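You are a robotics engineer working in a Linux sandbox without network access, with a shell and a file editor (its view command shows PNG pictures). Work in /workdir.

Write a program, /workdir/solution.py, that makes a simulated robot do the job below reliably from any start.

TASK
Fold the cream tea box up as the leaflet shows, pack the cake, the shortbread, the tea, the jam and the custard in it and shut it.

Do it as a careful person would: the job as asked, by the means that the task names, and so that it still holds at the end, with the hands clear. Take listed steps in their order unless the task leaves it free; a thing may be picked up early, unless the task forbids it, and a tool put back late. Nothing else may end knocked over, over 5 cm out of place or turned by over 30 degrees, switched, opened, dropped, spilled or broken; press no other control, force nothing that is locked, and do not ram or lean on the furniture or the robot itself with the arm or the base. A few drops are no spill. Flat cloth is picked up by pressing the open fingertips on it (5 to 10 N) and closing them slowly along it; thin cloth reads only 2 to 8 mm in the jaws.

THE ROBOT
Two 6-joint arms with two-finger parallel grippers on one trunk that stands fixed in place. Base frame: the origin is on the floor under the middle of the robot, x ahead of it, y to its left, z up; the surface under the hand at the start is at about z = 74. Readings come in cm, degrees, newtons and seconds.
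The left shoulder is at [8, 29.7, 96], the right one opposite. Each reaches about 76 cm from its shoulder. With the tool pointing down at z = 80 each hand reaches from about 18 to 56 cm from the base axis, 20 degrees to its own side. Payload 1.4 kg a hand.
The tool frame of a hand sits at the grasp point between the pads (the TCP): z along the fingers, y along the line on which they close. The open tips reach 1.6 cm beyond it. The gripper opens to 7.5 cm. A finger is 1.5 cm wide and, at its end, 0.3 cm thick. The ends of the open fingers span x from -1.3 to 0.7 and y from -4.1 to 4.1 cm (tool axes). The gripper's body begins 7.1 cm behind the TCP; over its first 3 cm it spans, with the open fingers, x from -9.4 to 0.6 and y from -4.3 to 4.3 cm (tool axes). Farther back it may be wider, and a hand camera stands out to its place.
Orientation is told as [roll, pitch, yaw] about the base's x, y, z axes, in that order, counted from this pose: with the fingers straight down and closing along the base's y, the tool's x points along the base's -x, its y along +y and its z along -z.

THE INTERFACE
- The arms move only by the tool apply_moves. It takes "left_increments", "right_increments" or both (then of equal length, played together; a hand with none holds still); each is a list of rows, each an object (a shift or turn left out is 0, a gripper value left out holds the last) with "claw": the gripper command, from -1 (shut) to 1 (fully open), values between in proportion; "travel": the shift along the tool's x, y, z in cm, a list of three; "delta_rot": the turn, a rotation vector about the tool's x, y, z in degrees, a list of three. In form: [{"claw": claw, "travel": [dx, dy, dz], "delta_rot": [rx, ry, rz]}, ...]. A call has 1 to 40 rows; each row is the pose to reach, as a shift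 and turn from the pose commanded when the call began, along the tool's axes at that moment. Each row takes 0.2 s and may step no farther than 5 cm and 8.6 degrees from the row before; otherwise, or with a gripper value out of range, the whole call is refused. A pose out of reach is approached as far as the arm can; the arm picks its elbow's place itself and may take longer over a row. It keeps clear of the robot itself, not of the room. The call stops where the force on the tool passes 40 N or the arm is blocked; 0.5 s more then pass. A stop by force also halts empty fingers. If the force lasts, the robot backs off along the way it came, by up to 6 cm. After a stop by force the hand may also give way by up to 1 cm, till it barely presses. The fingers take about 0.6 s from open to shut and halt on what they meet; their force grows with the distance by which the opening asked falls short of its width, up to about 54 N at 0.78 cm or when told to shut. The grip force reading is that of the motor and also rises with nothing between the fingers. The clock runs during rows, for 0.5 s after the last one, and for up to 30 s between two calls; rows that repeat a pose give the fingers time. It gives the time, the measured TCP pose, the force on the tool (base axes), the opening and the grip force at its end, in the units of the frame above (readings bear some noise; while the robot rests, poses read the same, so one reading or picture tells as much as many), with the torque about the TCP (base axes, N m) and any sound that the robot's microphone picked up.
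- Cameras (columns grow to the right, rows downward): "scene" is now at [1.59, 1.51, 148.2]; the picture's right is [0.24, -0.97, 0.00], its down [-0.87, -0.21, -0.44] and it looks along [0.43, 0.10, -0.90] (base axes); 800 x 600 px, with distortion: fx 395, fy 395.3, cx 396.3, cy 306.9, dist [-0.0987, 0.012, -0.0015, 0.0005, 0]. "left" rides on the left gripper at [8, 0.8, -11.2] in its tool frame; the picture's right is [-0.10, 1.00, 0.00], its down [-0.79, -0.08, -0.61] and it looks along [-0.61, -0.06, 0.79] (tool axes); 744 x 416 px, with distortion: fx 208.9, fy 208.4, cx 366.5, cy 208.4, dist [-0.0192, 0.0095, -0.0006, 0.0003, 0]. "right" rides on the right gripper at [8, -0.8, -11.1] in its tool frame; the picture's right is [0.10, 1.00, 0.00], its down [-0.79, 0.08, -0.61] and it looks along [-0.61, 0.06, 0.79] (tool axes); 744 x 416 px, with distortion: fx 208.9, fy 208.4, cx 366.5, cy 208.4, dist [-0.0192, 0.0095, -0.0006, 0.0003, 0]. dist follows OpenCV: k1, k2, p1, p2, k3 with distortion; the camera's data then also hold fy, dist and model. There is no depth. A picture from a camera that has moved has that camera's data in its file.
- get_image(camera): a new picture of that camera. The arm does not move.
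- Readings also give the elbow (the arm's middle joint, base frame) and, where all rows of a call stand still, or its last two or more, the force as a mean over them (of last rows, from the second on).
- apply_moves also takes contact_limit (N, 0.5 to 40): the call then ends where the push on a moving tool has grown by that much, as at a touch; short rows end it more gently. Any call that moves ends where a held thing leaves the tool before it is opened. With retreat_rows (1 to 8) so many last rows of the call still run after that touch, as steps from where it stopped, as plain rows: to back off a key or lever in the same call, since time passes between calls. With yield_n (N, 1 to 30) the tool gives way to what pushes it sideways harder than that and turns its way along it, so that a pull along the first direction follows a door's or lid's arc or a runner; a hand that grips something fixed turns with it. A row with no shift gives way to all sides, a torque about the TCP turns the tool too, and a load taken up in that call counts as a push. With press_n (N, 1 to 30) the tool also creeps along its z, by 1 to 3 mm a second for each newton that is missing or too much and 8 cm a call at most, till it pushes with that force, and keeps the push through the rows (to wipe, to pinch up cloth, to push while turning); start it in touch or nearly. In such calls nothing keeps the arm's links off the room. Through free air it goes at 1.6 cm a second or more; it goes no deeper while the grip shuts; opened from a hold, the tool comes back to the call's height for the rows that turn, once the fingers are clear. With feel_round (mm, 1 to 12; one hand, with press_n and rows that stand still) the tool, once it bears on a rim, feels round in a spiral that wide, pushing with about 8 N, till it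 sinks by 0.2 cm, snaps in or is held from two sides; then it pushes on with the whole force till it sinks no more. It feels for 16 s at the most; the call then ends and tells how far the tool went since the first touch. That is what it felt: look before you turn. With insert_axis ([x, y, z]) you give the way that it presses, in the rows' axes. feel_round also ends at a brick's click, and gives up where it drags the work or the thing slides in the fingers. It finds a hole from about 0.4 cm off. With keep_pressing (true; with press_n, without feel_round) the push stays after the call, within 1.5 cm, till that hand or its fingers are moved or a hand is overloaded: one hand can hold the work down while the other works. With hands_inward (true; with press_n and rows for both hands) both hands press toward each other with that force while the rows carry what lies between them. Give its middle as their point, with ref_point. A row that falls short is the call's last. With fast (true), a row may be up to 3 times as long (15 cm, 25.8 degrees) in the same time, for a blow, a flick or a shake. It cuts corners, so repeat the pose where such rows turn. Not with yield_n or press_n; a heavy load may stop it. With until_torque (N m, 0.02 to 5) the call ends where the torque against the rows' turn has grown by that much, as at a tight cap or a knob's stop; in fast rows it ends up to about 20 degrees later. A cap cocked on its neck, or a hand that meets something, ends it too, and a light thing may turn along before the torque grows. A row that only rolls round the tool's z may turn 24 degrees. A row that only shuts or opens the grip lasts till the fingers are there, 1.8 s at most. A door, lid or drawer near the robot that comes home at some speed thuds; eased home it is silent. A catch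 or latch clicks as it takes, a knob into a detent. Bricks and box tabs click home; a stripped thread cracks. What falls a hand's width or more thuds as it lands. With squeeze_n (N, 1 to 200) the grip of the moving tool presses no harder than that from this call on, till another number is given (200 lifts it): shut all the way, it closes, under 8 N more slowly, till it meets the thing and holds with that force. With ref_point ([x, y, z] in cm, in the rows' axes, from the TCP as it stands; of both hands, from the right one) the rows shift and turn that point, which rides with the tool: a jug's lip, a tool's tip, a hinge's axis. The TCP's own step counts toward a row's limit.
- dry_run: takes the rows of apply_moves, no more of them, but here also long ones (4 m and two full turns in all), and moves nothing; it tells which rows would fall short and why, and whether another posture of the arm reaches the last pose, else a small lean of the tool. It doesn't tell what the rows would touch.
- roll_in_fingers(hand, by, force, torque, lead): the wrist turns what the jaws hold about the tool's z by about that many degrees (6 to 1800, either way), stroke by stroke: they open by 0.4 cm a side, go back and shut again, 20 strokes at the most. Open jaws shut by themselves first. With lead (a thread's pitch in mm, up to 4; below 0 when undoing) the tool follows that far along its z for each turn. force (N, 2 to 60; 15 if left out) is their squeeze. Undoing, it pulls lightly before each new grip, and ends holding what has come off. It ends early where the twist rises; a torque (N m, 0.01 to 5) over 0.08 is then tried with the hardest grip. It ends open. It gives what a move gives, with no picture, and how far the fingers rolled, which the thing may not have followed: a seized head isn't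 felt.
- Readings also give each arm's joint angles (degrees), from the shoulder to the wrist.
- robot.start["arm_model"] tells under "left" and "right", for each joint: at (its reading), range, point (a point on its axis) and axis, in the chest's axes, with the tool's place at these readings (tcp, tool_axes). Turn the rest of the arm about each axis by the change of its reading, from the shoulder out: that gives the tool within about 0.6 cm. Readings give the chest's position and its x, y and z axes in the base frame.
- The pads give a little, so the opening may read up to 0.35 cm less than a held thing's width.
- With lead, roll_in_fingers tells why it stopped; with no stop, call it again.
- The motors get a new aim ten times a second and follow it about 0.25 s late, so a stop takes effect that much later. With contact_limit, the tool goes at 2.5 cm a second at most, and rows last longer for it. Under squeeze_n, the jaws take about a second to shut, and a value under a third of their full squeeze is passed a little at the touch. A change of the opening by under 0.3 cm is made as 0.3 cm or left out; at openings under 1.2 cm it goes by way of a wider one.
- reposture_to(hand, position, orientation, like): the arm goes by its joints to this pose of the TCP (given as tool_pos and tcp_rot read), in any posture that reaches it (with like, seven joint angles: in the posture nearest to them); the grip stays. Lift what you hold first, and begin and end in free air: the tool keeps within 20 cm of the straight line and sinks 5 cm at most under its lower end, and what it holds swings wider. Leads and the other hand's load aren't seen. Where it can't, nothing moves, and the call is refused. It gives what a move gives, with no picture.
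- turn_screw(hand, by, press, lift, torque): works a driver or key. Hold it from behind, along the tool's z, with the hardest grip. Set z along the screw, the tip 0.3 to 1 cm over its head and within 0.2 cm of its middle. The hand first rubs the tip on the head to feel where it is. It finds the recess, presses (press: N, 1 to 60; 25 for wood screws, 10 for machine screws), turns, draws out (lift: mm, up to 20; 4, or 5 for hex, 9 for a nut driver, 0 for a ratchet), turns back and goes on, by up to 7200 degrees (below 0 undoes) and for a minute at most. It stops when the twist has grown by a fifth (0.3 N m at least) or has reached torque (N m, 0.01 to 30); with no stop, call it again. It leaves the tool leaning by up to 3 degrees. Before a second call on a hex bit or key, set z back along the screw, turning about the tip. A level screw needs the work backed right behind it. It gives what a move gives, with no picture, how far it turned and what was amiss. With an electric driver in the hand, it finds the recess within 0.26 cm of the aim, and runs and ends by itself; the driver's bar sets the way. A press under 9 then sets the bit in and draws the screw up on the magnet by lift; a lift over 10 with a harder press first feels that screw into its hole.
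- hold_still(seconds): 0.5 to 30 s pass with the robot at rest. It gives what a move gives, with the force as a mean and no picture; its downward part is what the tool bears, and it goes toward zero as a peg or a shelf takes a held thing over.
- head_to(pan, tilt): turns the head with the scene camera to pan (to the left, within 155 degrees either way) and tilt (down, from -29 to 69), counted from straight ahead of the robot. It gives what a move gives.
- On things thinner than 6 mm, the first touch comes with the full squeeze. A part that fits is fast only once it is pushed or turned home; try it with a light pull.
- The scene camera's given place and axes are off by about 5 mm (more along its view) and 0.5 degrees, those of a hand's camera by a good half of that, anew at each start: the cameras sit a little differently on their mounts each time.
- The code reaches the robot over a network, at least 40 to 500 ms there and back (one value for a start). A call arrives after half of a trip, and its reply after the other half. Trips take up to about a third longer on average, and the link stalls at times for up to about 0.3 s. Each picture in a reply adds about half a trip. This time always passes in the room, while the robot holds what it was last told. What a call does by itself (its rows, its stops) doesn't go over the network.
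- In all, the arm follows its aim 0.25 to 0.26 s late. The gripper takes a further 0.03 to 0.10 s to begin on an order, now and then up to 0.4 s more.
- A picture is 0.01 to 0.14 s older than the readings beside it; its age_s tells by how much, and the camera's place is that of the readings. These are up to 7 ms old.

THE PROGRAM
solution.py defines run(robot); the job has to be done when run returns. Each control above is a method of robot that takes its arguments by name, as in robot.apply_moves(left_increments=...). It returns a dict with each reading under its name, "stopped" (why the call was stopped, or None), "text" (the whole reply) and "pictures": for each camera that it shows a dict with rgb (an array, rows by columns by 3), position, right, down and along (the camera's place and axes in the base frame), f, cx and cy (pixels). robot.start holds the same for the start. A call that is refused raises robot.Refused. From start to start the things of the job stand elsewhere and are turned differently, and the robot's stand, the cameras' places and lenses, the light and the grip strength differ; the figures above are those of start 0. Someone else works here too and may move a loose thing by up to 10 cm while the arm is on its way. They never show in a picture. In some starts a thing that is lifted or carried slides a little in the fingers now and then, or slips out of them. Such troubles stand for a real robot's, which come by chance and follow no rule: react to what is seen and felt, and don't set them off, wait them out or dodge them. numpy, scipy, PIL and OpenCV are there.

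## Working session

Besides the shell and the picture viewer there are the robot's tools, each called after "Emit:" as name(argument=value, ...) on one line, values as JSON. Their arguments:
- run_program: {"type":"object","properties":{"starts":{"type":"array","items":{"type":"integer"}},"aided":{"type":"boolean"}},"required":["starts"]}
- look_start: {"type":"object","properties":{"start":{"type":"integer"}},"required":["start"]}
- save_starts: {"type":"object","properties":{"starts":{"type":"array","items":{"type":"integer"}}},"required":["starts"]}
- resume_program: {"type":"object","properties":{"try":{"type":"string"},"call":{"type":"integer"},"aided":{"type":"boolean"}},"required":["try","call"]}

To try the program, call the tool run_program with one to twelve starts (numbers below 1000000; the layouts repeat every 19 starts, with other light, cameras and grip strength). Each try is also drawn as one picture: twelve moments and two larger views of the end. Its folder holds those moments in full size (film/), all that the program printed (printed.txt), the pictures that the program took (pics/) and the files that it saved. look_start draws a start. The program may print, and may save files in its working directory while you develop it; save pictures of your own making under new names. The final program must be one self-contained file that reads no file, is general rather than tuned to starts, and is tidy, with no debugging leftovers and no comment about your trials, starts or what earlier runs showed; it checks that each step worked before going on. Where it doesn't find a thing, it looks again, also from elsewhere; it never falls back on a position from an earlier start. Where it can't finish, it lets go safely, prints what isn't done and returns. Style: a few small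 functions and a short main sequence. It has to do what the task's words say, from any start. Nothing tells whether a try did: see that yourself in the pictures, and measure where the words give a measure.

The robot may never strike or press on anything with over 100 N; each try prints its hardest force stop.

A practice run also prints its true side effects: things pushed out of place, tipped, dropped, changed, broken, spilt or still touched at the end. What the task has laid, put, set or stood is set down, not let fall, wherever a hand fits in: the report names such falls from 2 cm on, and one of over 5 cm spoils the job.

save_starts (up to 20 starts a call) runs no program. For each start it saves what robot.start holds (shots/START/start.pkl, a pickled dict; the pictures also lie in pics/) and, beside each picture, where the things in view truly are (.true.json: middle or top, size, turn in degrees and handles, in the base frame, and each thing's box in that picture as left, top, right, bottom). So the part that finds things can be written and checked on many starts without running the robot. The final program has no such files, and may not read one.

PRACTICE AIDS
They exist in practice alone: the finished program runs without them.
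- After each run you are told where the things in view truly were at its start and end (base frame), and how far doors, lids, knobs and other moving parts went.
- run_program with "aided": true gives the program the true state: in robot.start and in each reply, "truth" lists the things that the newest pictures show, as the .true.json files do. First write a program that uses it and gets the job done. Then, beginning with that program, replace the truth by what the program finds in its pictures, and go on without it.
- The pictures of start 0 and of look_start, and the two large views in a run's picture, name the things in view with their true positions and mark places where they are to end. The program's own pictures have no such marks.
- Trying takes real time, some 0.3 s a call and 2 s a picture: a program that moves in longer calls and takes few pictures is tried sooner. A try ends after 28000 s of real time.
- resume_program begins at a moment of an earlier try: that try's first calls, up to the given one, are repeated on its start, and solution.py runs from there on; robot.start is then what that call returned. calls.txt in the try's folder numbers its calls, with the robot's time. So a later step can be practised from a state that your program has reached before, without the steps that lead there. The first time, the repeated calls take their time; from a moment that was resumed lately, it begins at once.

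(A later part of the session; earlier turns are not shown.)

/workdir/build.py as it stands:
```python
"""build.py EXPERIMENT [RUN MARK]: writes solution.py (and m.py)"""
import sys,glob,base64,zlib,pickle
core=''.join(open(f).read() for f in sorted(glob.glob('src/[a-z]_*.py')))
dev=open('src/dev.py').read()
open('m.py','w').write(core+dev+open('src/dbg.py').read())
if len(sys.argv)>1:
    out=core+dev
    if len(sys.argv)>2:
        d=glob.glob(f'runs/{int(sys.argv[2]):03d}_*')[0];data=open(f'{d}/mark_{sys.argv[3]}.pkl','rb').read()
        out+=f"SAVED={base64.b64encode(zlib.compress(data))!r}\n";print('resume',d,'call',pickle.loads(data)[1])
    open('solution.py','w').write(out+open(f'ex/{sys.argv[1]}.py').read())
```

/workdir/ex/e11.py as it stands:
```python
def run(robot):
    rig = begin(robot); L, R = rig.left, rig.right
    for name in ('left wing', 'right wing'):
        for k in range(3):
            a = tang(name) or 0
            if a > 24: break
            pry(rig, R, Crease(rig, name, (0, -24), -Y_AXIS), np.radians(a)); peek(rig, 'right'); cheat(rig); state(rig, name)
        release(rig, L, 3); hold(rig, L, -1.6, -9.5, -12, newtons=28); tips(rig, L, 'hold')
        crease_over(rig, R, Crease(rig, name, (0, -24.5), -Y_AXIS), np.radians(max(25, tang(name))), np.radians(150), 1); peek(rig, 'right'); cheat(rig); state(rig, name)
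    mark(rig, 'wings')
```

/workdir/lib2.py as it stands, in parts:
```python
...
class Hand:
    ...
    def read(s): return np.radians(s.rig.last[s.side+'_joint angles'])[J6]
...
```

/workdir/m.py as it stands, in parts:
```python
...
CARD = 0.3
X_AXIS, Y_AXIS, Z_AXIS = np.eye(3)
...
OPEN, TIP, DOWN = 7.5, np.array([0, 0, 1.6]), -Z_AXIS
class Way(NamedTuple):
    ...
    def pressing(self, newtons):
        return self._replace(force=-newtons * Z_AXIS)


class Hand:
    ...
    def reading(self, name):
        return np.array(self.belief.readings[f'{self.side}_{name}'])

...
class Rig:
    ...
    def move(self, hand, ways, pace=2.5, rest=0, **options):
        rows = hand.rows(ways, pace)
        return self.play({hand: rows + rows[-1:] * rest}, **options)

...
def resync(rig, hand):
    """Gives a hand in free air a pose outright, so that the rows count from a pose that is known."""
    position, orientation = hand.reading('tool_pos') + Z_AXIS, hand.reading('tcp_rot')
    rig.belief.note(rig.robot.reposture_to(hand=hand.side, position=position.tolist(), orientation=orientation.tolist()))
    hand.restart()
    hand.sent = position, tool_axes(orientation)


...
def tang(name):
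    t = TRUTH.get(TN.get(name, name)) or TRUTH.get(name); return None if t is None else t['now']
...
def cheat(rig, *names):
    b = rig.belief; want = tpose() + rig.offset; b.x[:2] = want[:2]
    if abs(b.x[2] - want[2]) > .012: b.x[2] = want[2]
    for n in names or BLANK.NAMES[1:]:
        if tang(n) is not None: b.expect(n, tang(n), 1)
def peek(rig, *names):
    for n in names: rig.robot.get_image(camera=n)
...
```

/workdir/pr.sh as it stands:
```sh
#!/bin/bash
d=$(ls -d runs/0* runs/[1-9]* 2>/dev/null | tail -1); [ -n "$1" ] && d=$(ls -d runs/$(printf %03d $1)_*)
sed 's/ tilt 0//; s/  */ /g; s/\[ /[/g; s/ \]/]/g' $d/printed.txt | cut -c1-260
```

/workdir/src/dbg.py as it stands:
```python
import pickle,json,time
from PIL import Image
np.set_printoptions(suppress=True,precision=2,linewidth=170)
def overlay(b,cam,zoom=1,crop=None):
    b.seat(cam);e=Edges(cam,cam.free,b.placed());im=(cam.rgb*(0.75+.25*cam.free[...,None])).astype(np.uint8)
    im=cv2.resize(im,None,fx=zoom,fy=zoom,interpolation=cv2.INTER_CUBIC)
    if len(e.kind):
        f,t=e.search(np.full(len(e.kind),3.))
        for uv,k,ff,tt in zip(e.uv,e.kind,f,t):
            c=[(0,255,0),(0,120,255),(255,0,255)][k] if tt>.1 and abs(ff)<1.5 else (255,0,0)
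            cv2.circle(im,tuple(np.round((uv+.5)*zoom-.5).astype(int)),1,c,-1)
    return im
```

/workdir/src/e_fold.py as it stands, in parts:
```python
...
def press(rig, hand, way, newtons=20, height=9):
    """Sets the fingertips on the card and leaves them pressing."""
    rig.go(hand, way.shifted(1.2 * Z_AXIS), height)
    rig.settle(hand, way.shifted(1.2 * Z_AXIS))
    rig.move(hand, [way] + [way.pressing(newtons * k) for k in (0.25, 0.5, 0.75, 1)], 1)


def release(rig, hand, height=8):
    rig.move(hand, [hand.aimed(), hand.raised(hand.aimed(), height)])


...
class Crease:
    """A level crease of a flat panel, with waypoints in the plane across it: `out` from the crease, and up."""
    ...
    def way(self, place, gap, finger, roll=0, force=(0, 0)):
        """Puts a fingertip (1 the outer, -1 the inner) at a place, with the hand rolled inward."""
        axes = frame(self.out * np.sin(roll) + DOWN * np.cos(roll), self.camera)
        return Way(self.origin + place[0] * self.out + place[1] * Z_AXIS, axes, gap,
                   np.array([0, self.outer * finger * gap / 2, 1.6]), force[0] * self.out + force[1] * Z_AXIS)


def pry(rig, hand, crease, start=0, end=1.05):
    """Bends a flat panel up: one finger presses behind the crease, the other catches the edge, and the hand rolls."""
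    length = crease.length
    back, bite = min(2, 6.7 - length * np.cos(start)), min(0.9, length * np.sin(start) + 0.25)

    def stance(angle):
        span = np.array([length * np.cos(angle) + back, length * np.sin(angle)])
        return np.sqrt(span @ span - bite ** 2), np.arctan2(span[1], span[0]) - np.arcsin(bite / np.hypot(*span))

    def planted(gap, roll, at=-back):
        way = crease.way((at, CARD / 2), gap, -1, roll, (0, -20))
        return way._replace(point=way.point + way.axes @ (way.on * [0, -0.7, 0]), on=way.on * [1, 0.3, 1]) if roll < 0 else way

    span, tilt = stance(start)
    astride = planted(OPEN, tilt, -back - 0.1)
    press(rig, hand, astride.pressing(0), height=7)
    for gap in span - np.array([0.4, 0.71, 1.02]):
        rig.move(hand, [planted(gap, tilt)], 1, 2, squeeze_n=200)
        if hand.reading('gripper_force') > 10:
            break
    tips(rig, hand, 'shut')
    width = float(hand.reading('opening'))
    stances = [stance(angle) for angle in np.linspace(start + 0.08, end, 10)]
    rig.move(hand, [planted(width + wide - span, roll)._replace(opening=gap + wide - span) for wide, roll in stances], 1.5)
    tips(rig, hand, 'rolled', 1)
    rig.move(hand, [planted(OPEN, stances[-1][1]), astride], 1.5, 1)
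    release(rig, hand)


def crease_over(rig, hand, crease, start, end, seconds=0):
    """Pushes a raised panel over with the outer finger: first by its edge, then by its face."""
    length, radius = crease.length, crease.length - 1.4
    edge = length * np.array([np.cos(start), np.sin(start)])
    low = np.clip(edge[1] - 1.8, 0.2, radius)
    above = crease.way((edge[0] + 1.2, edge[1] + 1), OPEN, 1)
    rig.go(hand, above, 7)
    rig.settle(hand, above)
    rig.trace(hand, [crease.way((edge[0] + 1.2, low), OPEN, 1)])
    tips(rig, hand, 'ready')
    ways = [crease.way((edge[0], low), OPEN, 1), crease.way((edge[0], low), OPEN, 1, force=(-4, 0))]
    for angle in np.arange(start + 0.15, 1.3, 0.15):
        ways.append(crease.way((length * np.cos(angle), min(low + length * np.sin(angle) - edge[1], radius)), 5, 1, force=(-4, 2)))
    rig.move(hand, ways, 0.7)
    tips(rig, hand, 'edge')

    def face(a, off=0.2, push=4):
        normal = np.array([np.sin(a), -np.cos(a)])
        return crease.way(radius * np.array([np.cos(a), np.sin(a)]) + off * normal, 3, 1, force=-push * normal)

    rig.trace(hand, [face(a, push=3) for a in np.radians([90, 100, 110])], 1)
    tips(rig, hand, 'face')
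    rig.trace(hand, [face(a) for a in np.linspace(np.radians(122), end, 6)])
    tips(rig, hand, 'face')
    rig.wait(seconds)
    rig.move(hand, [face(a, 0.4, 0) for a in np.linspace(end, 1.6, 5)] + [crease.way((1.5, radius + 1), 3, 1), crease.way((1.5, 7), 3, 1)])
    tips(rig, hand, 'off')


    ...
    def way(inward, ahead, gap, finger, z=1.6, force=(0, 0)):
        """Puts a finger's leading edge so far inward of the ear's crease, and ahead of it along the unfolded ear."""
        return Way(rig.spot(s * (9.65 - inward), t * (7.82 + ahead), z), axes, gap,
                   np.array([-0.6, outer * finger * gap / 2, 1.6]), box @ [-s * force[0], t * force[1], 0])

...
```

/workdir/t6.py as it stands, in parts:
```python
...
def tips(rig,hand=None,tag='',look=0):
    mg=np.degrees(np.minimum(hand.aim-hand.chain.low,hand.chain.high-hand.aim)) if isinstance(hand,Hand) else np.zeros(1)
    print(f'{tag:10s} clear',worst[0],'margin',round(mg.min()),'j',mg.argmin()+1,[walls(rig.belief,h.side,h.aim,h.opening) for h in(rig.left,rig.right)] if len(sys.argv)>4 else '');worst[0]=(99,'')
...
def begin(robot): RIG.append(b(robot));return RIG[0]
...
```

```bash
cd /workdir && sed -i 's/hold(rig, L, -1.6, -9.5, -12/hold(rig, L, -2.1, -9.3, -22/' ex/e11.py && python3 build.py e11 48 shifted
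```

```text
resume runs/048_start9 call 278
```

Emit:
resume_program(try="048_start9", call=278, aided=true)

```text
start 9: the program ran to its end; ended at 793 s after 97 calls; force stops 0; side effects: teabox back is still touched; picture: runs/049_start9/film.png
truly, at the start (base frame, cm): cream tea box middle [39.3, -10.7, 74.1], turned 177.0 degrees; cake middle [24.3, 31.7, 75.2], turned 40.0 degrees; cream tea box inside top [39.3, -10.8, 74.3], turned 177.0 degrees; shortbread middle [30.7, 14.3, 75.0], turned -126.0 degrees; tea middle [47.9, 35.7, 74.9], turned -82.0 degrees; jam middle [53.3, 17.2, 75.0], turned -121.0 degrees; custard middle [43.6, 19.3, 75.2], turned 138.0 degrees; cream tea box right front ear middle [27.6, 0.7, 74.1], turned to -0.0 degrees (shut 90.0, open 0.0); cream tea box right side middle [27.0, -10.0, 74.1], turned to 0.0 degrees (shut 90.0, open 0.0); cream tea box front wall middle [39.9, 0.1, 74.1], turned to -0.0 degrees (shut 90.0, open 0.0); cream tea box wall top middle [40.1, 3.1, 74.1], turned to -0.0 degrees (shut 90.0, open 0.0); cream tea box right back ear middle [26.4, -20.7, 74.1], turned to 0.0 degrees (shut 90.0, open 0.0); cream tea box inner wall middle [40.2, 6.1, 74.1], turned to -0.0 degrees (shut 90.0, open 0.0); cream tea box back wall middle [38.7, -21.5, 74.1], turned to -0.0 degrees (shut 90.0, open 0.0); cream tea box left front ear middle [52.2, -0.6, 74.1], turned to -0.0 degrees (shut 90.0, open 0.0); cream tea box left side middle [51.6, -11.4, 74.1], turned to 0.0 degrees (shut 90.0, open 0.0)
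truly, at the end (base frame, cm): cream tea box middle [38.2, -0.7, 74.1], turned 180.0 degrees; cake middle [24.3, 31.7, 75.2], turned 40.0 degrees; cream tea box inside top [38.2, -0.9, 74.3], turned 180.0 degrees; shortbread middle [30.7, 14.3, 75.0], turned -126.0 degrees; custard middle [43.6, 19.3, 75.2], turned 138.0 degrees; cream tea box back wall middle [38.2, -11.6, 74.1], turned to 0.0 degrees (shut 90.0, open 0.0); cream tea box right back ear middle [31.5, -8.3, 76.8], turned to 94.3 degrees (shut 90.0, open 0.0); cream tea box right lid wing middle [28.6, -22.2, 76.2], turned to 78.4 degrees (shut 90.0, open 0.0); cream tea box left back ear middle [45.0, -8.4, 76.8], turned to 93.4 degrees (shut 90.0, open 0.0); cream tea box right side middle [28.5, -0.7, 76.8], turned to 89.3 degrees (shut 90.0, open 0.0); cream tea box lid flap middle [38.2, -29.0, 76.3], turned to 103.4 degrees (shut 90.0, open 0.0); cream tea box lid middle [38.2, -21.9, 74.1], turned to -0.0 degrees (shut 90.0, open 0.0); cream tea box left side middle [47.9, -0.7, 76.8], turned to 89.2 degrees (shut 90.0, open 0.0); cream tea box inner wall middle [38.2, 6.7, 76.8], turned to 89.1 degrees (shut 90.0, open 0.0); cream tea box front wall middle [38.2, 7.5, 76.8], turned to 89.5 degrees (shut 90.0, open 0.0); cream tea box wall top middle [38.2, 7.1, 79.5], turned to 90.1 degrees (shut 90.0, open 0.0)
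truly, parts that move: cream tea box right front ear turns from 90 (shut) to 0 (open) degrees: -0 at the start, -0 to -0 on the way, -0 at the end; cream tea box right side turns from 90 (shut) to 0 (open) degrees: 0 at the start, 0 to 89.3 on the way, 89.3 at the end; cream tea box front wall turns from 90 (shut) to 0 (open) degrees: -0 at the start, -0 to 89.5 on the way, 89.5 at the end; cream tea box wall top turns from 90 (shut) to 0 (open) degrees: -0 at the start, -0 to 90.2 on the way, 90.1 at the end; cream tea box right back ear turns from 90 (shut) to 0 (open) degrees: 0 at the start, 0 to 94.4 on the way, 94.3 at the end; cream tea box inner wall turns from 90 (shut) to 0 (open) degrees: -0 at the start, -0 to 89.1 on the way, 89.1 at the end; cream tea box back wall turns from 90 (shut) to 0 (open) degrees: -0 at the start, -0 to -0 on the way, 0 at the end; cream tea box left front ear turns from 90 (shut) to 0 (open) degrees: -0 at the start, -0 to 89.6 on the way, 89.6 at the end
W:104
face r aim [  5.1 -24.5   1.9] tips [  3.7 -24.6   2.1] [  6.7 -24.7   2.1] F [ 4.2 -0.8  2.3] w 2.99 1.7  | 316 LW:137
off r aim [  9.2 -24.5   7.1] tips [  7.3 -23.7   7.3] [ 10.3 -23.7   7.3] F [-0.2  0.8 -2.6] w 2.97 0.1  | 318 LW:76
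left wing | 319 [38.3 -0.5 -1. ] err [0.6 0.8 0.5] front:90 top:90 inner:89 flap:103 LS:89 LFE:90? LBE:94 LW:76 RS:89 RFE:90? RBE:94
shut r aim [ -9.9 -24.    0.2] tips [-13.9 -24.1  -0.1] [ -8.  -24.1  -0.1] F [-4.5  1.6 18.5] w 5.84 20.3  | 328
rolled r aim [ -9.2 -24.    1.9] tips [-11.3 -24.    3.1] [ -7.9 -24.    0.1] F [-2.8 -0.1 14.7] w 4.62 0.1  | 330
right wing | 333 [38.3 -0.6 -1. ] err [0.6 0.8 0.5] front:90 top:90 inner:89 flap:103 LS:89 LFE:90? LBE:94 LW:76 RS:89 RFE:90? RBE:94
shut r aim [-10.1 -24.    0.2] tips [-13.9 -24.1  -0.2] [ -7.8 -24.1  -0.1] F [-5.3  3.3 18.4] w 6.1 15.0  | 340 RW:2
rolled r aim [ -9.3 -24.    2. ] tips [-11.7 -24.    3.4] [ -8.  -24.1   0.1] F [-4.6 -0.3 14.2] w 4.95 0.1  | 342 RW:9
right wing | 345 [38.3 -0.6 -1. ] err [0.6 0.8 0.5] front:90 top:90 inner:89 flap:103 LS:89 LFE:90? LBE:94 LW:76 RS:89 RFE:90? RBE:94 RW:9
shut r aim [-10.1 -24.    0.2] tips [-13.8 -24.2  -0.1] [ -7.9 -24.2  -0.1] F [-3.7  1.1 17.4] w 5.93 10.8  | 352 RW:11
rolled r aim [ -9.4 -24.    1.7] tips [-12.4 -24.1   3.1] [ -8.2 -24.2   0.1] F [-4.  1. 14.] w 5.15 0.1  | 354 RW:50
right wing | 357 [38.3 -0.6 -1. ] err [0.6 0.8 0.5] front:90 top:90 inner:89 flap:103 LS:89 LFE:90? LBE:94 LW:76 RS:89 RFE:90? RBE:94 RW:22
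hold l aim [-2.1 -9.3  0.3] tips [-2.8 -8.8 -0.8] F [ 0.4  2.  27.5] w 0.0 38.1  | 363
ready r aim [-10.7 -24.5   0.3] tips [-14.6 -24.5   0.2] [ -7.1 -24.5   0.2] F [ 0.2 -0.4  2. ] w 7.47 0.2  | 365
edge r aim [ -8.4 -24.5   2.6] tips [-11.3 -24.4   2.8] [ -6.3 -24.4   2.7] F [-7.9  0.2  0.8] w 4.99 2.1  | 366 [38.2 -0.7  0. ] err [ 0.7  0.9 -0.5] RW:60
face r aim [ -6.8 -24.5   3.1] tips [ -8.8 -24.5   3.1] [ -5.8 -24.5   3. ] F [-8.4 -0.1  1.2] w 3.06 1.4  | 369 RW:92
face r aim [ -5.1 -24.5   1.9] tips [ -6.3 -24.5   1.8] [ -3.3 -24.5   1.9] F [-4.6 -0.3  4.2] w 3.04 1.7  | 372 RW:143
off r aim [ -9.2 -24.5   7.1] tips [ -9.  -23.7   7.2] [ -6.  -23.7   7.4] F [-1.3 -0.2 -2.4] w 3.01 0.0  | 374 RW:78
right wing | 375 [38.2 -0.7  0. ] err [ 0.6  0.8 -0.5] front:90 top:90 inner:89 flap:103 LS:89 LFE:90? LBE:93 LW:76 RS:89 RFE:90? RBE:94 RW:78
=== MARK wings | 375 [38.2 -0.7  0. ] err [ 0.6  0.8 -0.5] front:90 top:90 inner:89 flap:103 LS:89 LFE:90? LBE:93 LW:76 RS:89 RFE:90? RBE:94 RW:78
```

```bash
cd /workdir && ./pr.sh | head -12
```

```text
shut r aim [10.2 -24. 0.2] tips [7.7 -23.8 -0.2] [14. -23.8 -0.3] F [5.5 0.8 15.7] w 6.28 11.6 | 281 [38.3 -0.5 0.] err [0.6 0.8 -0.5] front:90 top:90 inner:89 flap:103 LS:89 LFE:90 LBE:94 LW:2 RS:89 RFE:90? RBE:94
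rolled r aim [9.3 -24. 2.1] tips [7.2 -24. -0.3] [11.2 -23.9 3.1] F [0.1 -1.1 15.2] w 5.29 0.1 | 283 LW:6
left wing | 286 [38.3 -0.5 0.] err [0.6 0.8 -0.5] front:90 top:90 inner:89 flap:103 LS:89 LFE:90? LBE:94 LW:6 RS:89 RFE:90? RBE:94
shut r aim [10.2 -24. 0.2] tips [7.6 -23.7 -0.2] [13.9 -23.7 -0.3] F [5.9 1.5 16.6] w 6.3 11.5 | 289 LW:9
rolled r aim [9.5 -24. 1.9] tips [7.5 -23.7 -0.2] [11.8 -23.7 3.] F [2.3 -0.1 11.4] w 5.38 0.0 | 291 LW:12
left wing | 294 [38.2 -0.5 0.] err [0.6 0.8 -0.5] front:90 top:90 inner:89 flap:103 LS:89 LFE:90? LBE:94 LW:12 RS:89 RFE:90? RBE:94
shut r aim [10.2 -24. 0.3] tips [7.7 -23.8 -0.1] [13.9 -23.8 0.1] F [5.6 1.1 15.] w 6.21 11.0 | 297 LW:14
rolled r aim [9.5 -24. 1.8] tips [7.7 -23.9 -0.2] [12. -23.9 2.9] F [3.5 -0.2 10.6] w 5.34 0.1 | 299 LW:20
left wing | 302 [38.2 -0.5 0.] err [0.6 0.8 -0.5] front:90 top:90 inner:89 flap:103 LS:89 LFE:90? LBE:94 LW:20 RS:89 RFE:90? RBE:94
hold l aim [-2.1 -9.3 0.3] tips [-2.9 -9. -0.8] F [1.2 1.4 28.] w 0.0 39.3 | 307
ready r aim [10.7 -24.5 0.3] tips [7.1 -24.3 0.4] [14.6 -24.4 0.4] F [-0.4 -0.7 1.2] w 7.47 0.0 | 309
edge r aim [8.4 -24.5 2.6] tips [7.3 -24.3 2.6] [12.4 -24.3 2.9] F [9.3 -0.2 -3.1] w 5.06 2.1 | 310 [38.2 -0.5 -1.] err [0.6 0.8 0.5] lid:5 LW:47
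```

```bash
cd /workdir && python3 - <<'EOF'
s=open('src/e_fold.py').read()
old=s[s.index('def pry('):s.index('def crease_over')]
new='''def pry(rig, hand, crease, start=0, end=1.05, squeeze=None):
    """Bends a flat panel up: one finger presses behind the crease, the other catches the edge, and the hand rolls."""
    length = crease.length
    back, bite = min(2.2, 6.85 - length * np.cos(start)), min(0.9, length * np.sin(start) + 0.2)

    def stance(angle, behind):
        span = np.array([length * np.cos(angle) + behind, length * np.sin(angle)])
        gap, roll = np.sqrt(span @ span - bite ** 2), np.arctan2(span[1], span[0]) - np.arcsin(bite / np.hypot(*span))
        return crease.way((-behind, CARD / 2), gap, -1, roll, (0, -20))

    astride = crease.way((OPEN / 4 - back, CARD / 2), OPEN, -0.5, -0.03, (0, -20))
    press(rig, hand, astride.pressing(0), height=7)
    if squeeze:
        shut = stance(start, back - 0.2)
        rig.move(hand, [shut._replace(opening=shut.opening - 0.3)], 1, 2, squeeze_n=200)
        tips(rig, hand, 'shut')
        ways = [stance(angle, back - 0.3)._replace(opening=0) for angle in np.linspace(start + 0.03, end, 10)]
        hand.opening = 0
        rig.move(hand, ways, 1.5, squeeze_n=squeeze)
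    else:
        shut = stance(start, back - 0.6)
        rig.move(hand, [shut._replace(opening=shut.opening - 0.2)], 1, 2, squeeze_n=200)
        tips(rig, hand, 'shut')
        ways = [stance(start + k * (end - start), back - 0.6 - 0.6 * k ** 0.7) for k in np.linspace(0.08, 1, 10)]
        rig.move(hand, [way._replace(opening=way.opening - 0.2) for way in ways], 1.5)
    tips(rig, hand, 'rolled', 1)
    hand.opening = float(hand.reading('opening'))
    rig.move(hand, [ways[-1]._replace(opening=OPEN, on=ways[-1].on * [1, OPEN / 2 / abs(ways[-1].on[1]), 1]), astride], 1.5, 1, squeeze_n=200)
    release(rig, hand)


'''
s=s.replace(old,new)
open('src/e_fold.py','w').write(s)
EOF
cat > ex/e12.py <<'EOF'
def run(robot):
    rig = begin(robot); L, R = rig.left, rig.right
    for h in (L, R):
        h.sag, h.trim = np.zeros(6), np.zeros(6); resync(rig, h)
    for name, along, cam, sq in (('left side', (0, -2), -Y_AXIS, None), ('right side', (0, -2), -Y_AXIS, 12), ('inner', (-2.3, 0), -X_AXIS, None),
                                 ('left wing', (0, -23), -Y_AXIS, 12), ('right wing', (0, -23), -Y_AXIS, None), ('flap', (-2, 0), -X_AXIS, 12)):
        pry(rig, R, Crease(rig, name, along, cam), squeeze=sq); peek(rig, 'right'); cheat(rig); print('==', name, sq, tang(name), tang('top'))
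EOF
python3 build.py; python3 t6.py e12 17 cal | sed 's/np.float64//g; s/[()]//g' | grep -v ==; python3 build.py e12 17 cal
```

```text
offset [0.58 0.77 0.  ]
shut       clear 99, '' margin 19 j 4 
rolled     clear 2.4, 'right-table' margin 52 j 6 
shut       clear 2.8, 'right-table' margin 53 j 3 
rolled     clear 1.9, 'right.r1-beam' margin 4 j 4 
shut       clear 99, '' margin 17 j 4 
rolled     clear 3.0, 'right-table' margin 47 j 5 
shut       clear 99, '' margin 31 j 6 
rolled     clear 99, '' margin 32 j 6 
shut       clear 3.6, 'right.r1-beam' margin 27 j 3 
rolled     clear -0.4, 'right.r1-beam' margin 4 j 4 
shut       clear 4.2, 'right.r1-beam' margin 51 j 4 
rolled     clear 99, '' margin 47 j 5 
robot s 115.20000000000081 cpu 2.396239757537842
resume runs/017_start9 call 27
```

Emit:
resume_program(try="017_start9", call=27, aided=true)

```text
start 9: the program ran to its end; ended at 163 s after 62 calls; force stops 0; side effects: none; picture: runs/050_start9/film.png
truly, at the start (base frame, cm): cream tea box middle [39.3, -10.7, 74.1], turned 177.0 degrees; cake middle [24.3, 31.7, 75.2], turned 40.0 degrees; cream tea box inside top [39.3, -10.8, 74.3], turned 177.0 degrees; shortbread middle [30.7, 14.3, 75.0], turned -126.0 degrees; tea middle [47.9, 35.7, 74.9], turned -82.0 degrees; jam middle [53.3, 17.2, 75.0], turned -121.0 degrees; custard middle [43.6, 19.3, 75.2], turned 138.0 degrees; cream tea box right front ear middle [27.6, 0.7, 74.1], turned to -0.0 degrees (shut 90.0, open 0.0); cream tea box right side middle [27.0, -10.0, 74.1], turned to 0.0 degrees (shut 90.0, open 0.0); cream tea box front wall middle [39.9, 0.1, 74.1], turned to -0.0 degrees (shut 90.0, open 0.0); cream tea box wall top middle [40.1, 3.1, 74.1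], turned to -0.0 degrees (shut 90.0, open 0.0); cream tea box right back ear middle [26.4, -20.7, 74.1], turned to 0.0 degrees (shut 90.0, open 0.0); cream tea box inner wall middle [40.2, 6.1, 74.1], turned to -0.0 degrees (shut 90.0, open 0.0); cream tea box back wall middle [38.7, -21.5, 74.1], turned to -0.0 degrees (shut 90.0, open 0.0); cream tea box left front ear middle [52.2, -0.6, 74.1], turned to -0.0 degrees (shut 90.0, open 0.0); cream tea box left side middle [51.6, -11.4, 74.1], turned to 0.0 degrees (shut 90.0, open 0.0)
truly, at the end (base frame, cm): cream tea box middle [38.8, -11.3, 74.2], turned 177.0 degrees; cake middle [24.3, 31.7, 75.2], turned 40.0 degrees; cream tea box inside top [38.7, -11.5, 74.3], turned 177.0 degrees; shortbread middle [30.7, 14.3, 75.0], turned -126.0 degrees; tea middle [47.9, 35.7, 74.9], turned -82.0 degrees; jam middle [53.3, 17.2, 75.0], turned -121.0 degrees; custard middle [43.6, 19.3, 75.2], turned 138.0 degrees; cream tea box lid flap middle [36.9, -42.1, 74.9], turned to 20.7 degrees (shut 90.0, open 0.0); cream tea box lid middle [37.5, -32.4, 74.1], turned to 0.0 degrees (shut 90.0, open 0.0); cream tea box right lid wing middle [26.3, -32.1, 74.2], turned to 0.9 degrees (shut 90.0, open 0.0); cream tea box left lid wing middle [48.6, -33.4, 74.7], turned to 15.2 degrees (shut 90.0, open 0.0); cream tea box back wall middle [38.1, -22.1, 74.2], turned to 0.0 degrees (shut 90.0, open 0.0); cream tea box right back ear middle [26.0, -21.3, 75.0], turned to 0.0 degrees (shut 90.0, open 0.0); cream tea box left back ear middle [50.4, -22.8, 74.4], turned to 0.1 degrees (shut 90.0, open 0.0); cream tea box right side middle [26.6, -10.6, 75.0], turned to 18.5 degrees (shut 90.0, open 0.0); cream tea box left side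 middle [51.0, -12.0, 74.4], turned to 5.9 degrees (shut 90.0, open 0.0)
truly, parts that move: cream tea box right front ear turns from 90 (shut) to 0 (open) degrees: -0 at the start, -0 to 0.1 on the way, 0.1 at the end; cream tea box right side turns from 90 (shut) to 0 (open) degrees: 0 at the start, 0 to 18.6 on the way, 18.5 at the end; cream tea box front wall turns from 90 (shut) to 0 (open) degrees: -0 at the start, -0 to 0.2 on the way, -0 at the end; cream tea box wall top turns from 90 (shut) to 0 (open) degrees: -0 at the start, -0 to 1 on the way, 0.4 at the end; cream tea box right back ear turns from 90 (shut) to 0 (open) degrees: 0 at the start, 0 to 0 on the way, 0 at the end; cream tea box inner wall turns from 90 (shut) to 0 (open) degrees: -0 at the start, -0.1 to 0.5 on the way, -0.1 at the end; cream tea box back wall turns from 90 (shut) to 0 (open) degrees: -0 at the start, -0.1 to 0.1 on the way, 0 at the end; cream tea box left front ear turns from 90 (shut) to 0 (open) degrees: -0 at the start, -0 to 0.1 on the way, 0.1 at the end
offset [0.6 0.8 0. ]
shut r aim [11.8 -2.   0.2] tips [ 8.5 -2.  -0.1] [14.8 -2.  -0.4] F [-4.6 -1.2 18.3] w 6.28 10.9  | 35 [ 39.3 -10.7  -3. ] err [0.6 0.8 0.8]
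rolled r aim [10.9 -2.   2.6] tips [ 8.5 -2.3 -0.1] [11.4 -2.2  4.2] F [-6.5 -0.2 21.5] w 5.15 0.0  | 37 [ 39.1 -10.7  -3. ] err [0.8 0.8 0.8] LS:6
== left side None 5.9 -0.0
shut r aim [-11.6  -2.    0.2] tips [-15.2  -2.1  -0.2] [-8.5 -2.1 -0. ] F [-5.  -1.1 21. ] w 6.65 14.7  | 44 [ 38.9 -10.7  -3. ] err [0.8 0.8 0. ]
rolled r aim [-10.6  -2.1   2.4] tips [-12.2  -2.2   3.4] [-8.7 -2.1  0.2] F [ 3.2  2.1 13. ] w 4.69 0.0  | 46 RS:19
== right side 12 18.6 -0.0
shut r aim [-2.3 16.   0.2] tips [-2.2 19.1 -0.2] [-2.3 12.8 -0. ] F [-3.  -2.6 19.5] w 6.3 13.1  | 52
rolled r aim [-2.3 15.1  2.4] tips [-2.5 16.2  3.9] [-2.6 13.1 -0.1] F [-0.4 -1.6 19.7] w 5.04 0.0  | 54 [ 39. -11.  -3.] err [0.6 1.1 0. ]
== inner None -0.1 0.4
shut r aim [ 10.4 -23.    0.2] tips [  7.3 -22.7  -0.2] [ 13.7 -22.7  -0.4] F [ 4.1  0.6 15.6] w 6.42 11.7  | 62 LW:2
rolled r aim [  9.4 -23.    2.2] tips [  7.2 -22.7  -0.2] [  9.7 -22.7   1.9] F [-1.1 -0.7 15.6] w 3.31 0.2  | 64 LW:15
== left wing 12 15.2 0.4
shut r aim [-10.6 -23.    0.2] tips [-14.  -23.1  -0.3] [ -8.1 -23.   -0.2] F [ 0.3  0.8 20. ] w 5.91 1.3  | 73 [ 38.8 -11.   -3. ] err [0.7 0.8 0. ]
rolled r aim [ -9.9 -23.    2.2] tips [-11.  -23.    3.6] [ -7.8 -23.    0.1] F [ 3.3  3.  17.3] w 4.74 0.1  | 75
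== right wing None 0.9 0.4
shut r aim [ -2.  -30.    0.2] tips [ -2.5 -26.9  -0.2] [ -2.4 -33.4  -0.4] F [ 1.2 -2.4 19.1] w 6.44 12.6  | 84 [ 38.7 -11.2  -3. ] err [0.7 1.  0. ]
rolled r aim [ -2.  -29.    2.2] tips [ -2.5 -27.4   0.1] [ -2.4 -29.8   2.2] F [-0.7 -0.6 12.1] w 3.22 0.1  | 86 flap:21
== flap 12 20.7 0.4
```

```bash
cd /workdir && ./pr.sh | head -8
```

```text
offset [0.6 0.8 0.]
shut r aim [11.8 -2. 0.2] tips [8.5 -2. -0.1] [14.8 -2. -0.4] F [-4.6 -1.2 18.3] w 6.28 10.9 | 35 [39.3 -10.7 -3.] err [0.6 0.8 0.8]
rolled r aim [10.9 -2. 2.6] tips [8.5 -2.3 -0.1] [11.4 -2.2 4.2] F [-6.5 -0.2 21.5] w 5.15 0.0 | 37 [39.1 -10.7 -3.] err [0.8 0.8 0.8] LS:6
== left side None 5.9 -0.0
shut r aim [-11.6 -2. 0.2] tips [-15.2 -2.1 -0.2] [-8.5 -2.1 -0.] F [-5. -1.1 21.] w 6.65 14.7 | 44 [38.9 -10.7 -3.] err [0.8 0.8 0.]
rolled r aim [-10.6 -2.1 2.4] tips [-12.2 -2.2 3.4] [-8.7 -2.1 0.2] F [3.2 2.1 13.] w 4.69 0.0 | 46 RS:19
== right side 12 18.6 -0.0
shut r aim [-2.3 16. 0.2] tips [-2.2 19.1 -0.2] [-2.3 12.8 -0.] F [-3. -2.6 19.5] w 6.3 13.1 | 52
```

```bash
cd /workdir && python3 - <<'EOF'
s=open('src/e_fold.py').read()
old=s[s.index('def pry('):s.index('def crease_over')]
new='''def pry(rig, hand, crease, start=0, end=0.95, squeeze=12):
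    """Bends a flat panel up: one finger presses behind the crease, the other catches the edge, and the hand rolls."""
    length = crease.length
    back, bite = min(2.2, 6.85 - length * np.cos(start)), min(0.9, length * np.sin(start) + 0.2)

    def stance(angle, opening=0):
        span = np.array([length * np.cos(angle) + back - 0.2, length * np.sin(angle)])
        gap, roll = np.sqrt(span @ span - bite ** 2), np.arctan2(span[1], span[0]) - np.arcsin(bite / np.hypot(*span))
        return crease.way((0.2 - back, CARD / 2), max(gap, opening), -1, roll, (0, -20))._replace(opening=opening)

    astride = crease.way((OPEN / 4 - back, CARD / 2), OPEN, -0.5, -0.03, (0, -20))
    press(rig, hand, astride.pressing(0), height=7)
    rig.move(hand, [stance(start)], 1, 2, squeeze_n=squeeze)
    tips(rig, hand, 'shut')
    rig.move(hand, [stance(angle) for angle in np.linspace(start + 0.06, end, 9)], 1.5)
    tips(rig, hand, 'rolled', 1)
    hand.opening = float(hand.reading('opening'))
    rig.move(hand, [stance(end, OPEN), astride], 1.5, squeeze_n=200)
    release(rig, hand)


'''
s=s.replace(old,new)
open('src/e_fold.py','w').write(s)
EOF
cat > ex/e12.py <<'EOF'
def run(robot):
    rig = begin(robot); L, R = rig.left, rig.right
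    for h in (L, R):
        h.sag, h.trim = np.zeros(6), np.zeros(6); resync(rig, h)
    for name, along, cam in (('left side', (0, -2), -Y_AXIS), ('right side', (0, -2), -Y_AXIS), ('inner', (-2.3, 0), -X_AXIS),
                                 ('left wing', (0, -23), -Y_AXIS), ('right wing', (0, -23), -Y_AXIS), ('flap', (-2, 0), -X_AXIS)):
        for k in range(2):
            a = tang(name) + (tang('top') if name == 'inner' else 0)
            pry(rig, R, Crease(rig, name, along, cam), np.radians(max(a, 0))); peek(rig, 'right'); cheat(rig); print('==', name, tang(name), tang('top'))
EOF
python3 build.py e12 17 cal
```

```text
resume runs/017_start9 call 27
```

Emit:
resume_program(try="017_start9", call=27, aided=true)

```text
start 9: the program ran to its end; ended at 253 s after 123 calls; force stops 0; side effects: none; picture: runs/051_start9/film.png
truly, at the start (base frame, cm): cream tea box middle [39.3, -10.7, 74.1], turned 177.0 degrees; cake middle [24.3, 31.7, 75.2], turned 40.0 degrees; cream tea box inside top [39.3, -10.8, 74.3], turned 177.0 degrees; shortbread middle [30.7, 14.3, 75.0], turned -126.0 degrees; tea middle [47.9, 35.7, 74.9], turned -82.0 degrees; jam middle [53.3, 17.2, 75.0], turned -121.0 degrees; custard middle [43.6, 19.3, 75.2], turned 138.0 degrees; cream tea box right front ear middle [27.6, 0.7, 74.1], turned to -0.0 degrees (shut 90.0, open 0.0); cream tea box right side middle [27.0, -10.0, 74.1], turned to 0.0 degrees (shut 90.0, open 0.0); cream tea box front wall middle [39.9, 0.1, 74.1], turned to -0.0 degrees (shut 90.0, open 0.0); cream tea box wall top middle [40.1, 3.1, 74.1], turned to -0.0 degrees (shut 90.0, open 0.0); cream tea box right back ear middle [26.4, -20.7, 74.1], turned to 0.0 degrees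 (shut 90.0, open 0.0); cream tea box inner wall middle [40.2, 6.1, 74.1], turned to -0.0 degrees (shut 90.0, open 0.0); cream tea box back wall middle [38.7, -21.5, 74.1], turned to -0.0 degrees (shut 90.0, open 0.0); cream tea box left front ear middle [52.2, -0.6, 74.1], turned to -0.0 degrees (shut 90.0, open 0.0); cream tea box left side middle [51.6, -11.4, 74.1], turned to 0.0 degrees (shut 90.0, open 0.0)
truly, at the end (base frame, cm): cream tea box middle [38.9, -10.3, 74.2], turned 177.0 degrees; cake middle [24.3, 31.7, 75.2], turned 40.0 degrees; cream tea box inside top [38.9, -10.5, 74.3], turned 177.0 degrees; shortbread middle [30.7, 14.3, 75.0], turned -126.0 degrees; tea middle [47.9, 35.7, 74.9], turned -82.0 degrees; jam middle [53.3, 17.2, 75.0], turned -121.0 degrees; custard middle [43.6, 19.3, 75.2], turned 138.0 degrees; cream tea box lid flap middle [37.2, -41.1, 75.0], turned to 21.2 degrees (shut 90.0, open 0.0); cream tea box lid middle [37.7, -31.4, 74.1], turned to -0.0 degrees (shut 90.0, open 0.0); cream tea box right lid wing middle [26.5, -31.1, 74.7], turned to 16.7 degrees (shut 90.0, open 0.0); cream tea box left lid wing middle [48.7, -32.3, 75.0], turned to 24.8 degrees (shut 90.0, open 0.0); cream tea box back wall middle [38.3, -21.1, 74.2], turned to 0.0 degrees (shut 90.0, open 0.0); cream tea box right back ear middle [26.1, -20.3, 74.8], turned to 0.0 degrees (shut 90.0, open 0.0); cream tea box left back ear middle [50.4, -21.7, 75.0], turned to 0.0 degrees (shut 90.0, open 0.0); cream tea box right side middle [26.7, -9.6, 74.8], turned to 14.9 degrees (shut 90.0, open 0.0); cream tea box left side middle [51.1, -11.0, 75.0], turned to 19.0 degrees (shut 90.0, open 0.0)
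truly, parts that move: cream tea box right front ear turns from 90 (shut) to 0 (open) degrees: -0 at the start, -0 to -0 on the way, 0 at the end; cream tea box right side turns from 90 (shut) to 0 (open) degrees: 0 at the start, 0 to 39.5 on the way, 14.9 at the end; cream tea box front wall turns from 90 (shut) to 0 (open) degrees: -0 at the start, -0.1 to 0.3 on the way, 0.3 at the end; cream tea box wall top turns from 90 (shut) to 0 (open) degrees: -0 at the start, -0 to 36.2 on the way, 11.8 at the end; cream tea box right back ear turns from 90 (shut) to 0 (open) degrees: 0 at the start, 0 to 0.1 on the way, 0 at the end; cream tea box inner wall turns from 90 (shut) to 0 (open) degrees: -0 at the start, -1.1 to 14.3 on the way, 0.4 at the end; cream tea box back wall turns from 90 (shut) to 0 (open) degrees: -0 at the start, -0.1 to 0.1 on the way, 0 at the end; cream tea box left front ear turns from 90 (shut) to 0 (open) degrees: -0 at the start, -0 to -0 on the way, -0 at the end
.3] [-8.5 -2.3 -0. ] F [-4.4  0.3 17.1] w 6.53 9.5  | 68 RS:15
rolled r aim [-10.7  -2.    2.1] tips [-13.1  -2.1   3.1] [-9.  -2.2  0.2] F [-2.4  0.  14.3] w 4.99 0.0  | 70 [ 39.  -10.7  -3. ] err [-0.2  0.9  1. ] RS:40
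== right side 14.8 -0.0
shut r aim [-2.3 15.8  0.2] tips [-2.3 19.4 -0.2] [-2.4 12.2  0.1] F [ 3.4  4.1 14.2] w 7.2 12.7  | 80 RS:15
rolled r aim [-2.3 14.8  2.2] tips [-2.3 16.2  3.2] [-2.4 12.3  0.1] F [ 1.3  0.6 14.5] w 4.97 0.2  | 82 top:2
== inner -0.9 2.8
shut r aim [-2.3 15.8  0.2] tips [-2.4 19.3 -0.2] [-2.4 12.1  0. ] F [ 4.6  5.4 18.1] w 7.2 9.1  | 90
rolled r aim [-2.3 14.8  2.2] tips [-2.5 17.1  3.9] [-2.5 12.3 -0. ] F [ 0.5  1.3 17.3] w 6.19 2.6  | 92 [ 39.  -11.2  -3. ] err [0.6 1.3 0. ] top:12
== inner 0.4 11.8
shut r aim [ 10.4 -23.    0.2] tips [  6.8 -23.   -0.2] [ 14.  -22.9  -0.4] F [ 4.3 -0.4 14.5] w 7.13 12.7  | 100 LW:2
rolled r aim [  9.6 -23.    2. ] tips [  6.7 -22.8  -0.2] [ 10.3 -22.8   2.4] F [ 0.9 -0.5 11.1] w 4.37 0.0  | 102 LW:6
== left wing 5.9 11.8
shut r aim [ 10.4 -23.    0.2] tips [  7.1 -22.9  -0.2] [ 14.  -22.8  -0.4] F [ 4.9  1.5 15.9] w 6.99 8.2  | 108
rolled r aim [  9.7 -23.    1.8] tips [  7.5 -22.7  -0.2] [  9.4 -22.7   1. ] F [ 3.  -1.   7.4] w 2.19 0.1  | 110 [ 38.6 -11.1  -4. ] err [1.  0.7 1. ] LW:25
== left wing 24.8 11.8
shut r aim [-10.4 -23.    0.2] tips [-13.7 -23.   -0.3] [ -7.5 -22.9  -0.1] F [-2.7  1.4 20.5] w 6.12 13.8  | 118
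rolled r aim [ -9.6 -23.    2. ] tips [-11.2 -23.    2.7] [ -7.7 -22.9   0. ] F [-2.3  1.2 13. ] w 4.42 0.1  | 120 RW:16
== right wing 15.7 11.8
shut r aim [-10.4 -23.    0.5] tips [-13.7 -22.9   0.3] [ -7.9 -22.9  -0.1] F [-2.   2.4 16.4] w 5.82 10.5  | 128 RW:19
rolled r aim [ -9.7 -23.    1.7] tips [-11.5 -22.7   1.9] [ -8.3 -22.7   0.1] F [-2.9  1.2 10.1] w 3.68 0.1  | 130 [ 38.8 -10.9  -3. ] err [ 0.4  0.7 -1. ] RW:17
== right wing 16.7 11.8
shut r aim [ -2.  -30.    0.2] tips [ -2.  -26.8  -0.2] [ -2.  -33.4  -0.4] F [ 0.2 -2.2 17.3] w 6.6 12.5  | 136 [ 38.8 -11.2  -3. ] err [0.6 1.1 0. ]
rolled r aim [ -2.  -29.1   2. ] tips [ -2.  -27.1  -0. ] [ -1.9 -31.1   2.9] F [-1.5 -0.9 15.7] w 4.95 0.1  | 138 [ 38.8 -11.   -3. ] err [0.6 0.9 0. ] flap:20
== flap 19.6 11.8
shut r aim [ -2.  -29.9   0.6] tips [ -2.1 -27.2  -0.2] [ -2.1 -32.8   0.4] F [ 1.5 -1.6 11.9] w 5.59 5.2  | 145 flap:29
rolled r aim [ -2.  -29.3   1.7] tips [ -2. -28.  -0.] [ -2.  -31.4   2. ] F [-1.7 -3.4 12.2] w 4.0 8.3  | 147 [ 38.9 -10.3  -3. ] err [0.5 0.1 0. ] flap:52
== flap 21.2 11.8
```

```bash
cd /workdir && ./pr.sh | head -20 | sed 's/aim \[[^]]*\] //'
```

```text
offset [0.6 0.8 0.]
shut r tips [7.9 -1.8 -0.1] [14.9 -1.8 -0.4] F [2.4 2.5 14.6] w 7.02 12.6 | 35 [39.3 -10.7 -3.] err [0.6 0.8 0.8]
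rolled r tips [7.9 -2. -0.] [11.6 -2. 3.3] F [-1. 0.6 13.9] w 4.92 0.0 | 37 LS:16
== left side 15.9 0.0
shut r tips [7.7 -2. -0.1] [14.6 -2. 0.4] F [4.5 2.9 17.8] w 6.95 10.5 | 45 LS:22
rolled r tips [8.4 -1.9 -0.] [12.4 -1.9 2.8] F [-0.3 -0.3 15.] w 4.88 9.1 | 47 [38.2 -10.7 -2.] err [1.7 0.8 -1.] LS:47
== left side 19.0 -0.0
shut r tips [-15. -2.2 -0.2] [-8.6 -2.3 0.] F [-4.4 -0.5 17.9] w 6.44 13.2 | 57 LS:19?
rolled r tips [-12.2 -2.1 3.3] [-8.8 -2.2 0.2] F [-1.3 -0.8 13.4] w 4.58 0.1 | 59 RS:12
== right side 12.2 -0.0
shut r tips [-15. -2.3 0.3] [-8.5 -2.3 -0.] F [-4.4 0.3 17.1] w 6.53 9.5 | 68 RS:15
rolled r tips [-13.1 -2.1 3.1] [-9. -2.2 0.2] F [-2.4 0. 14.3] w 4.99 0.0 | 70 [39. -10.7 -3.] err [-0.2 0.9 1.] RS:40
== right side 14.8 -0.0
shut r tips [-2.3 19.4 -0.2] [-2.4 12.2 0.1] F [3.4 4.1 14.2] w 7.2 12.7 | 80 RS:15
rolled r tips [-2.3 16.2 3.2] [-2.4 12.3 0.1] F [1.3 0.6 14.5] w 4.97 0.2 | 82 top:2
== inner -0.9 2.8
shut r tips [-2.4 19.3 -0.2] [-2.4 12.1 0.] F [4.6 5.4 18.1] w 7.2 9.1 | 90
rolled r tips [-2.5 17.1 3.9] [-2.5 12.3 -0.] F [0.5 1.3 17.3] w 6.19 2.6 | 92 [39. -11.2 -3.] err [0.6 1.3 0.] top:12
== inner 0.4 11.8
shut r tips [6.8 -23. -0.2] [14. -22.9 -0.4] F [4.3 -0.4 14.5] w 7.13 12.7 | 100 LW:2
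```

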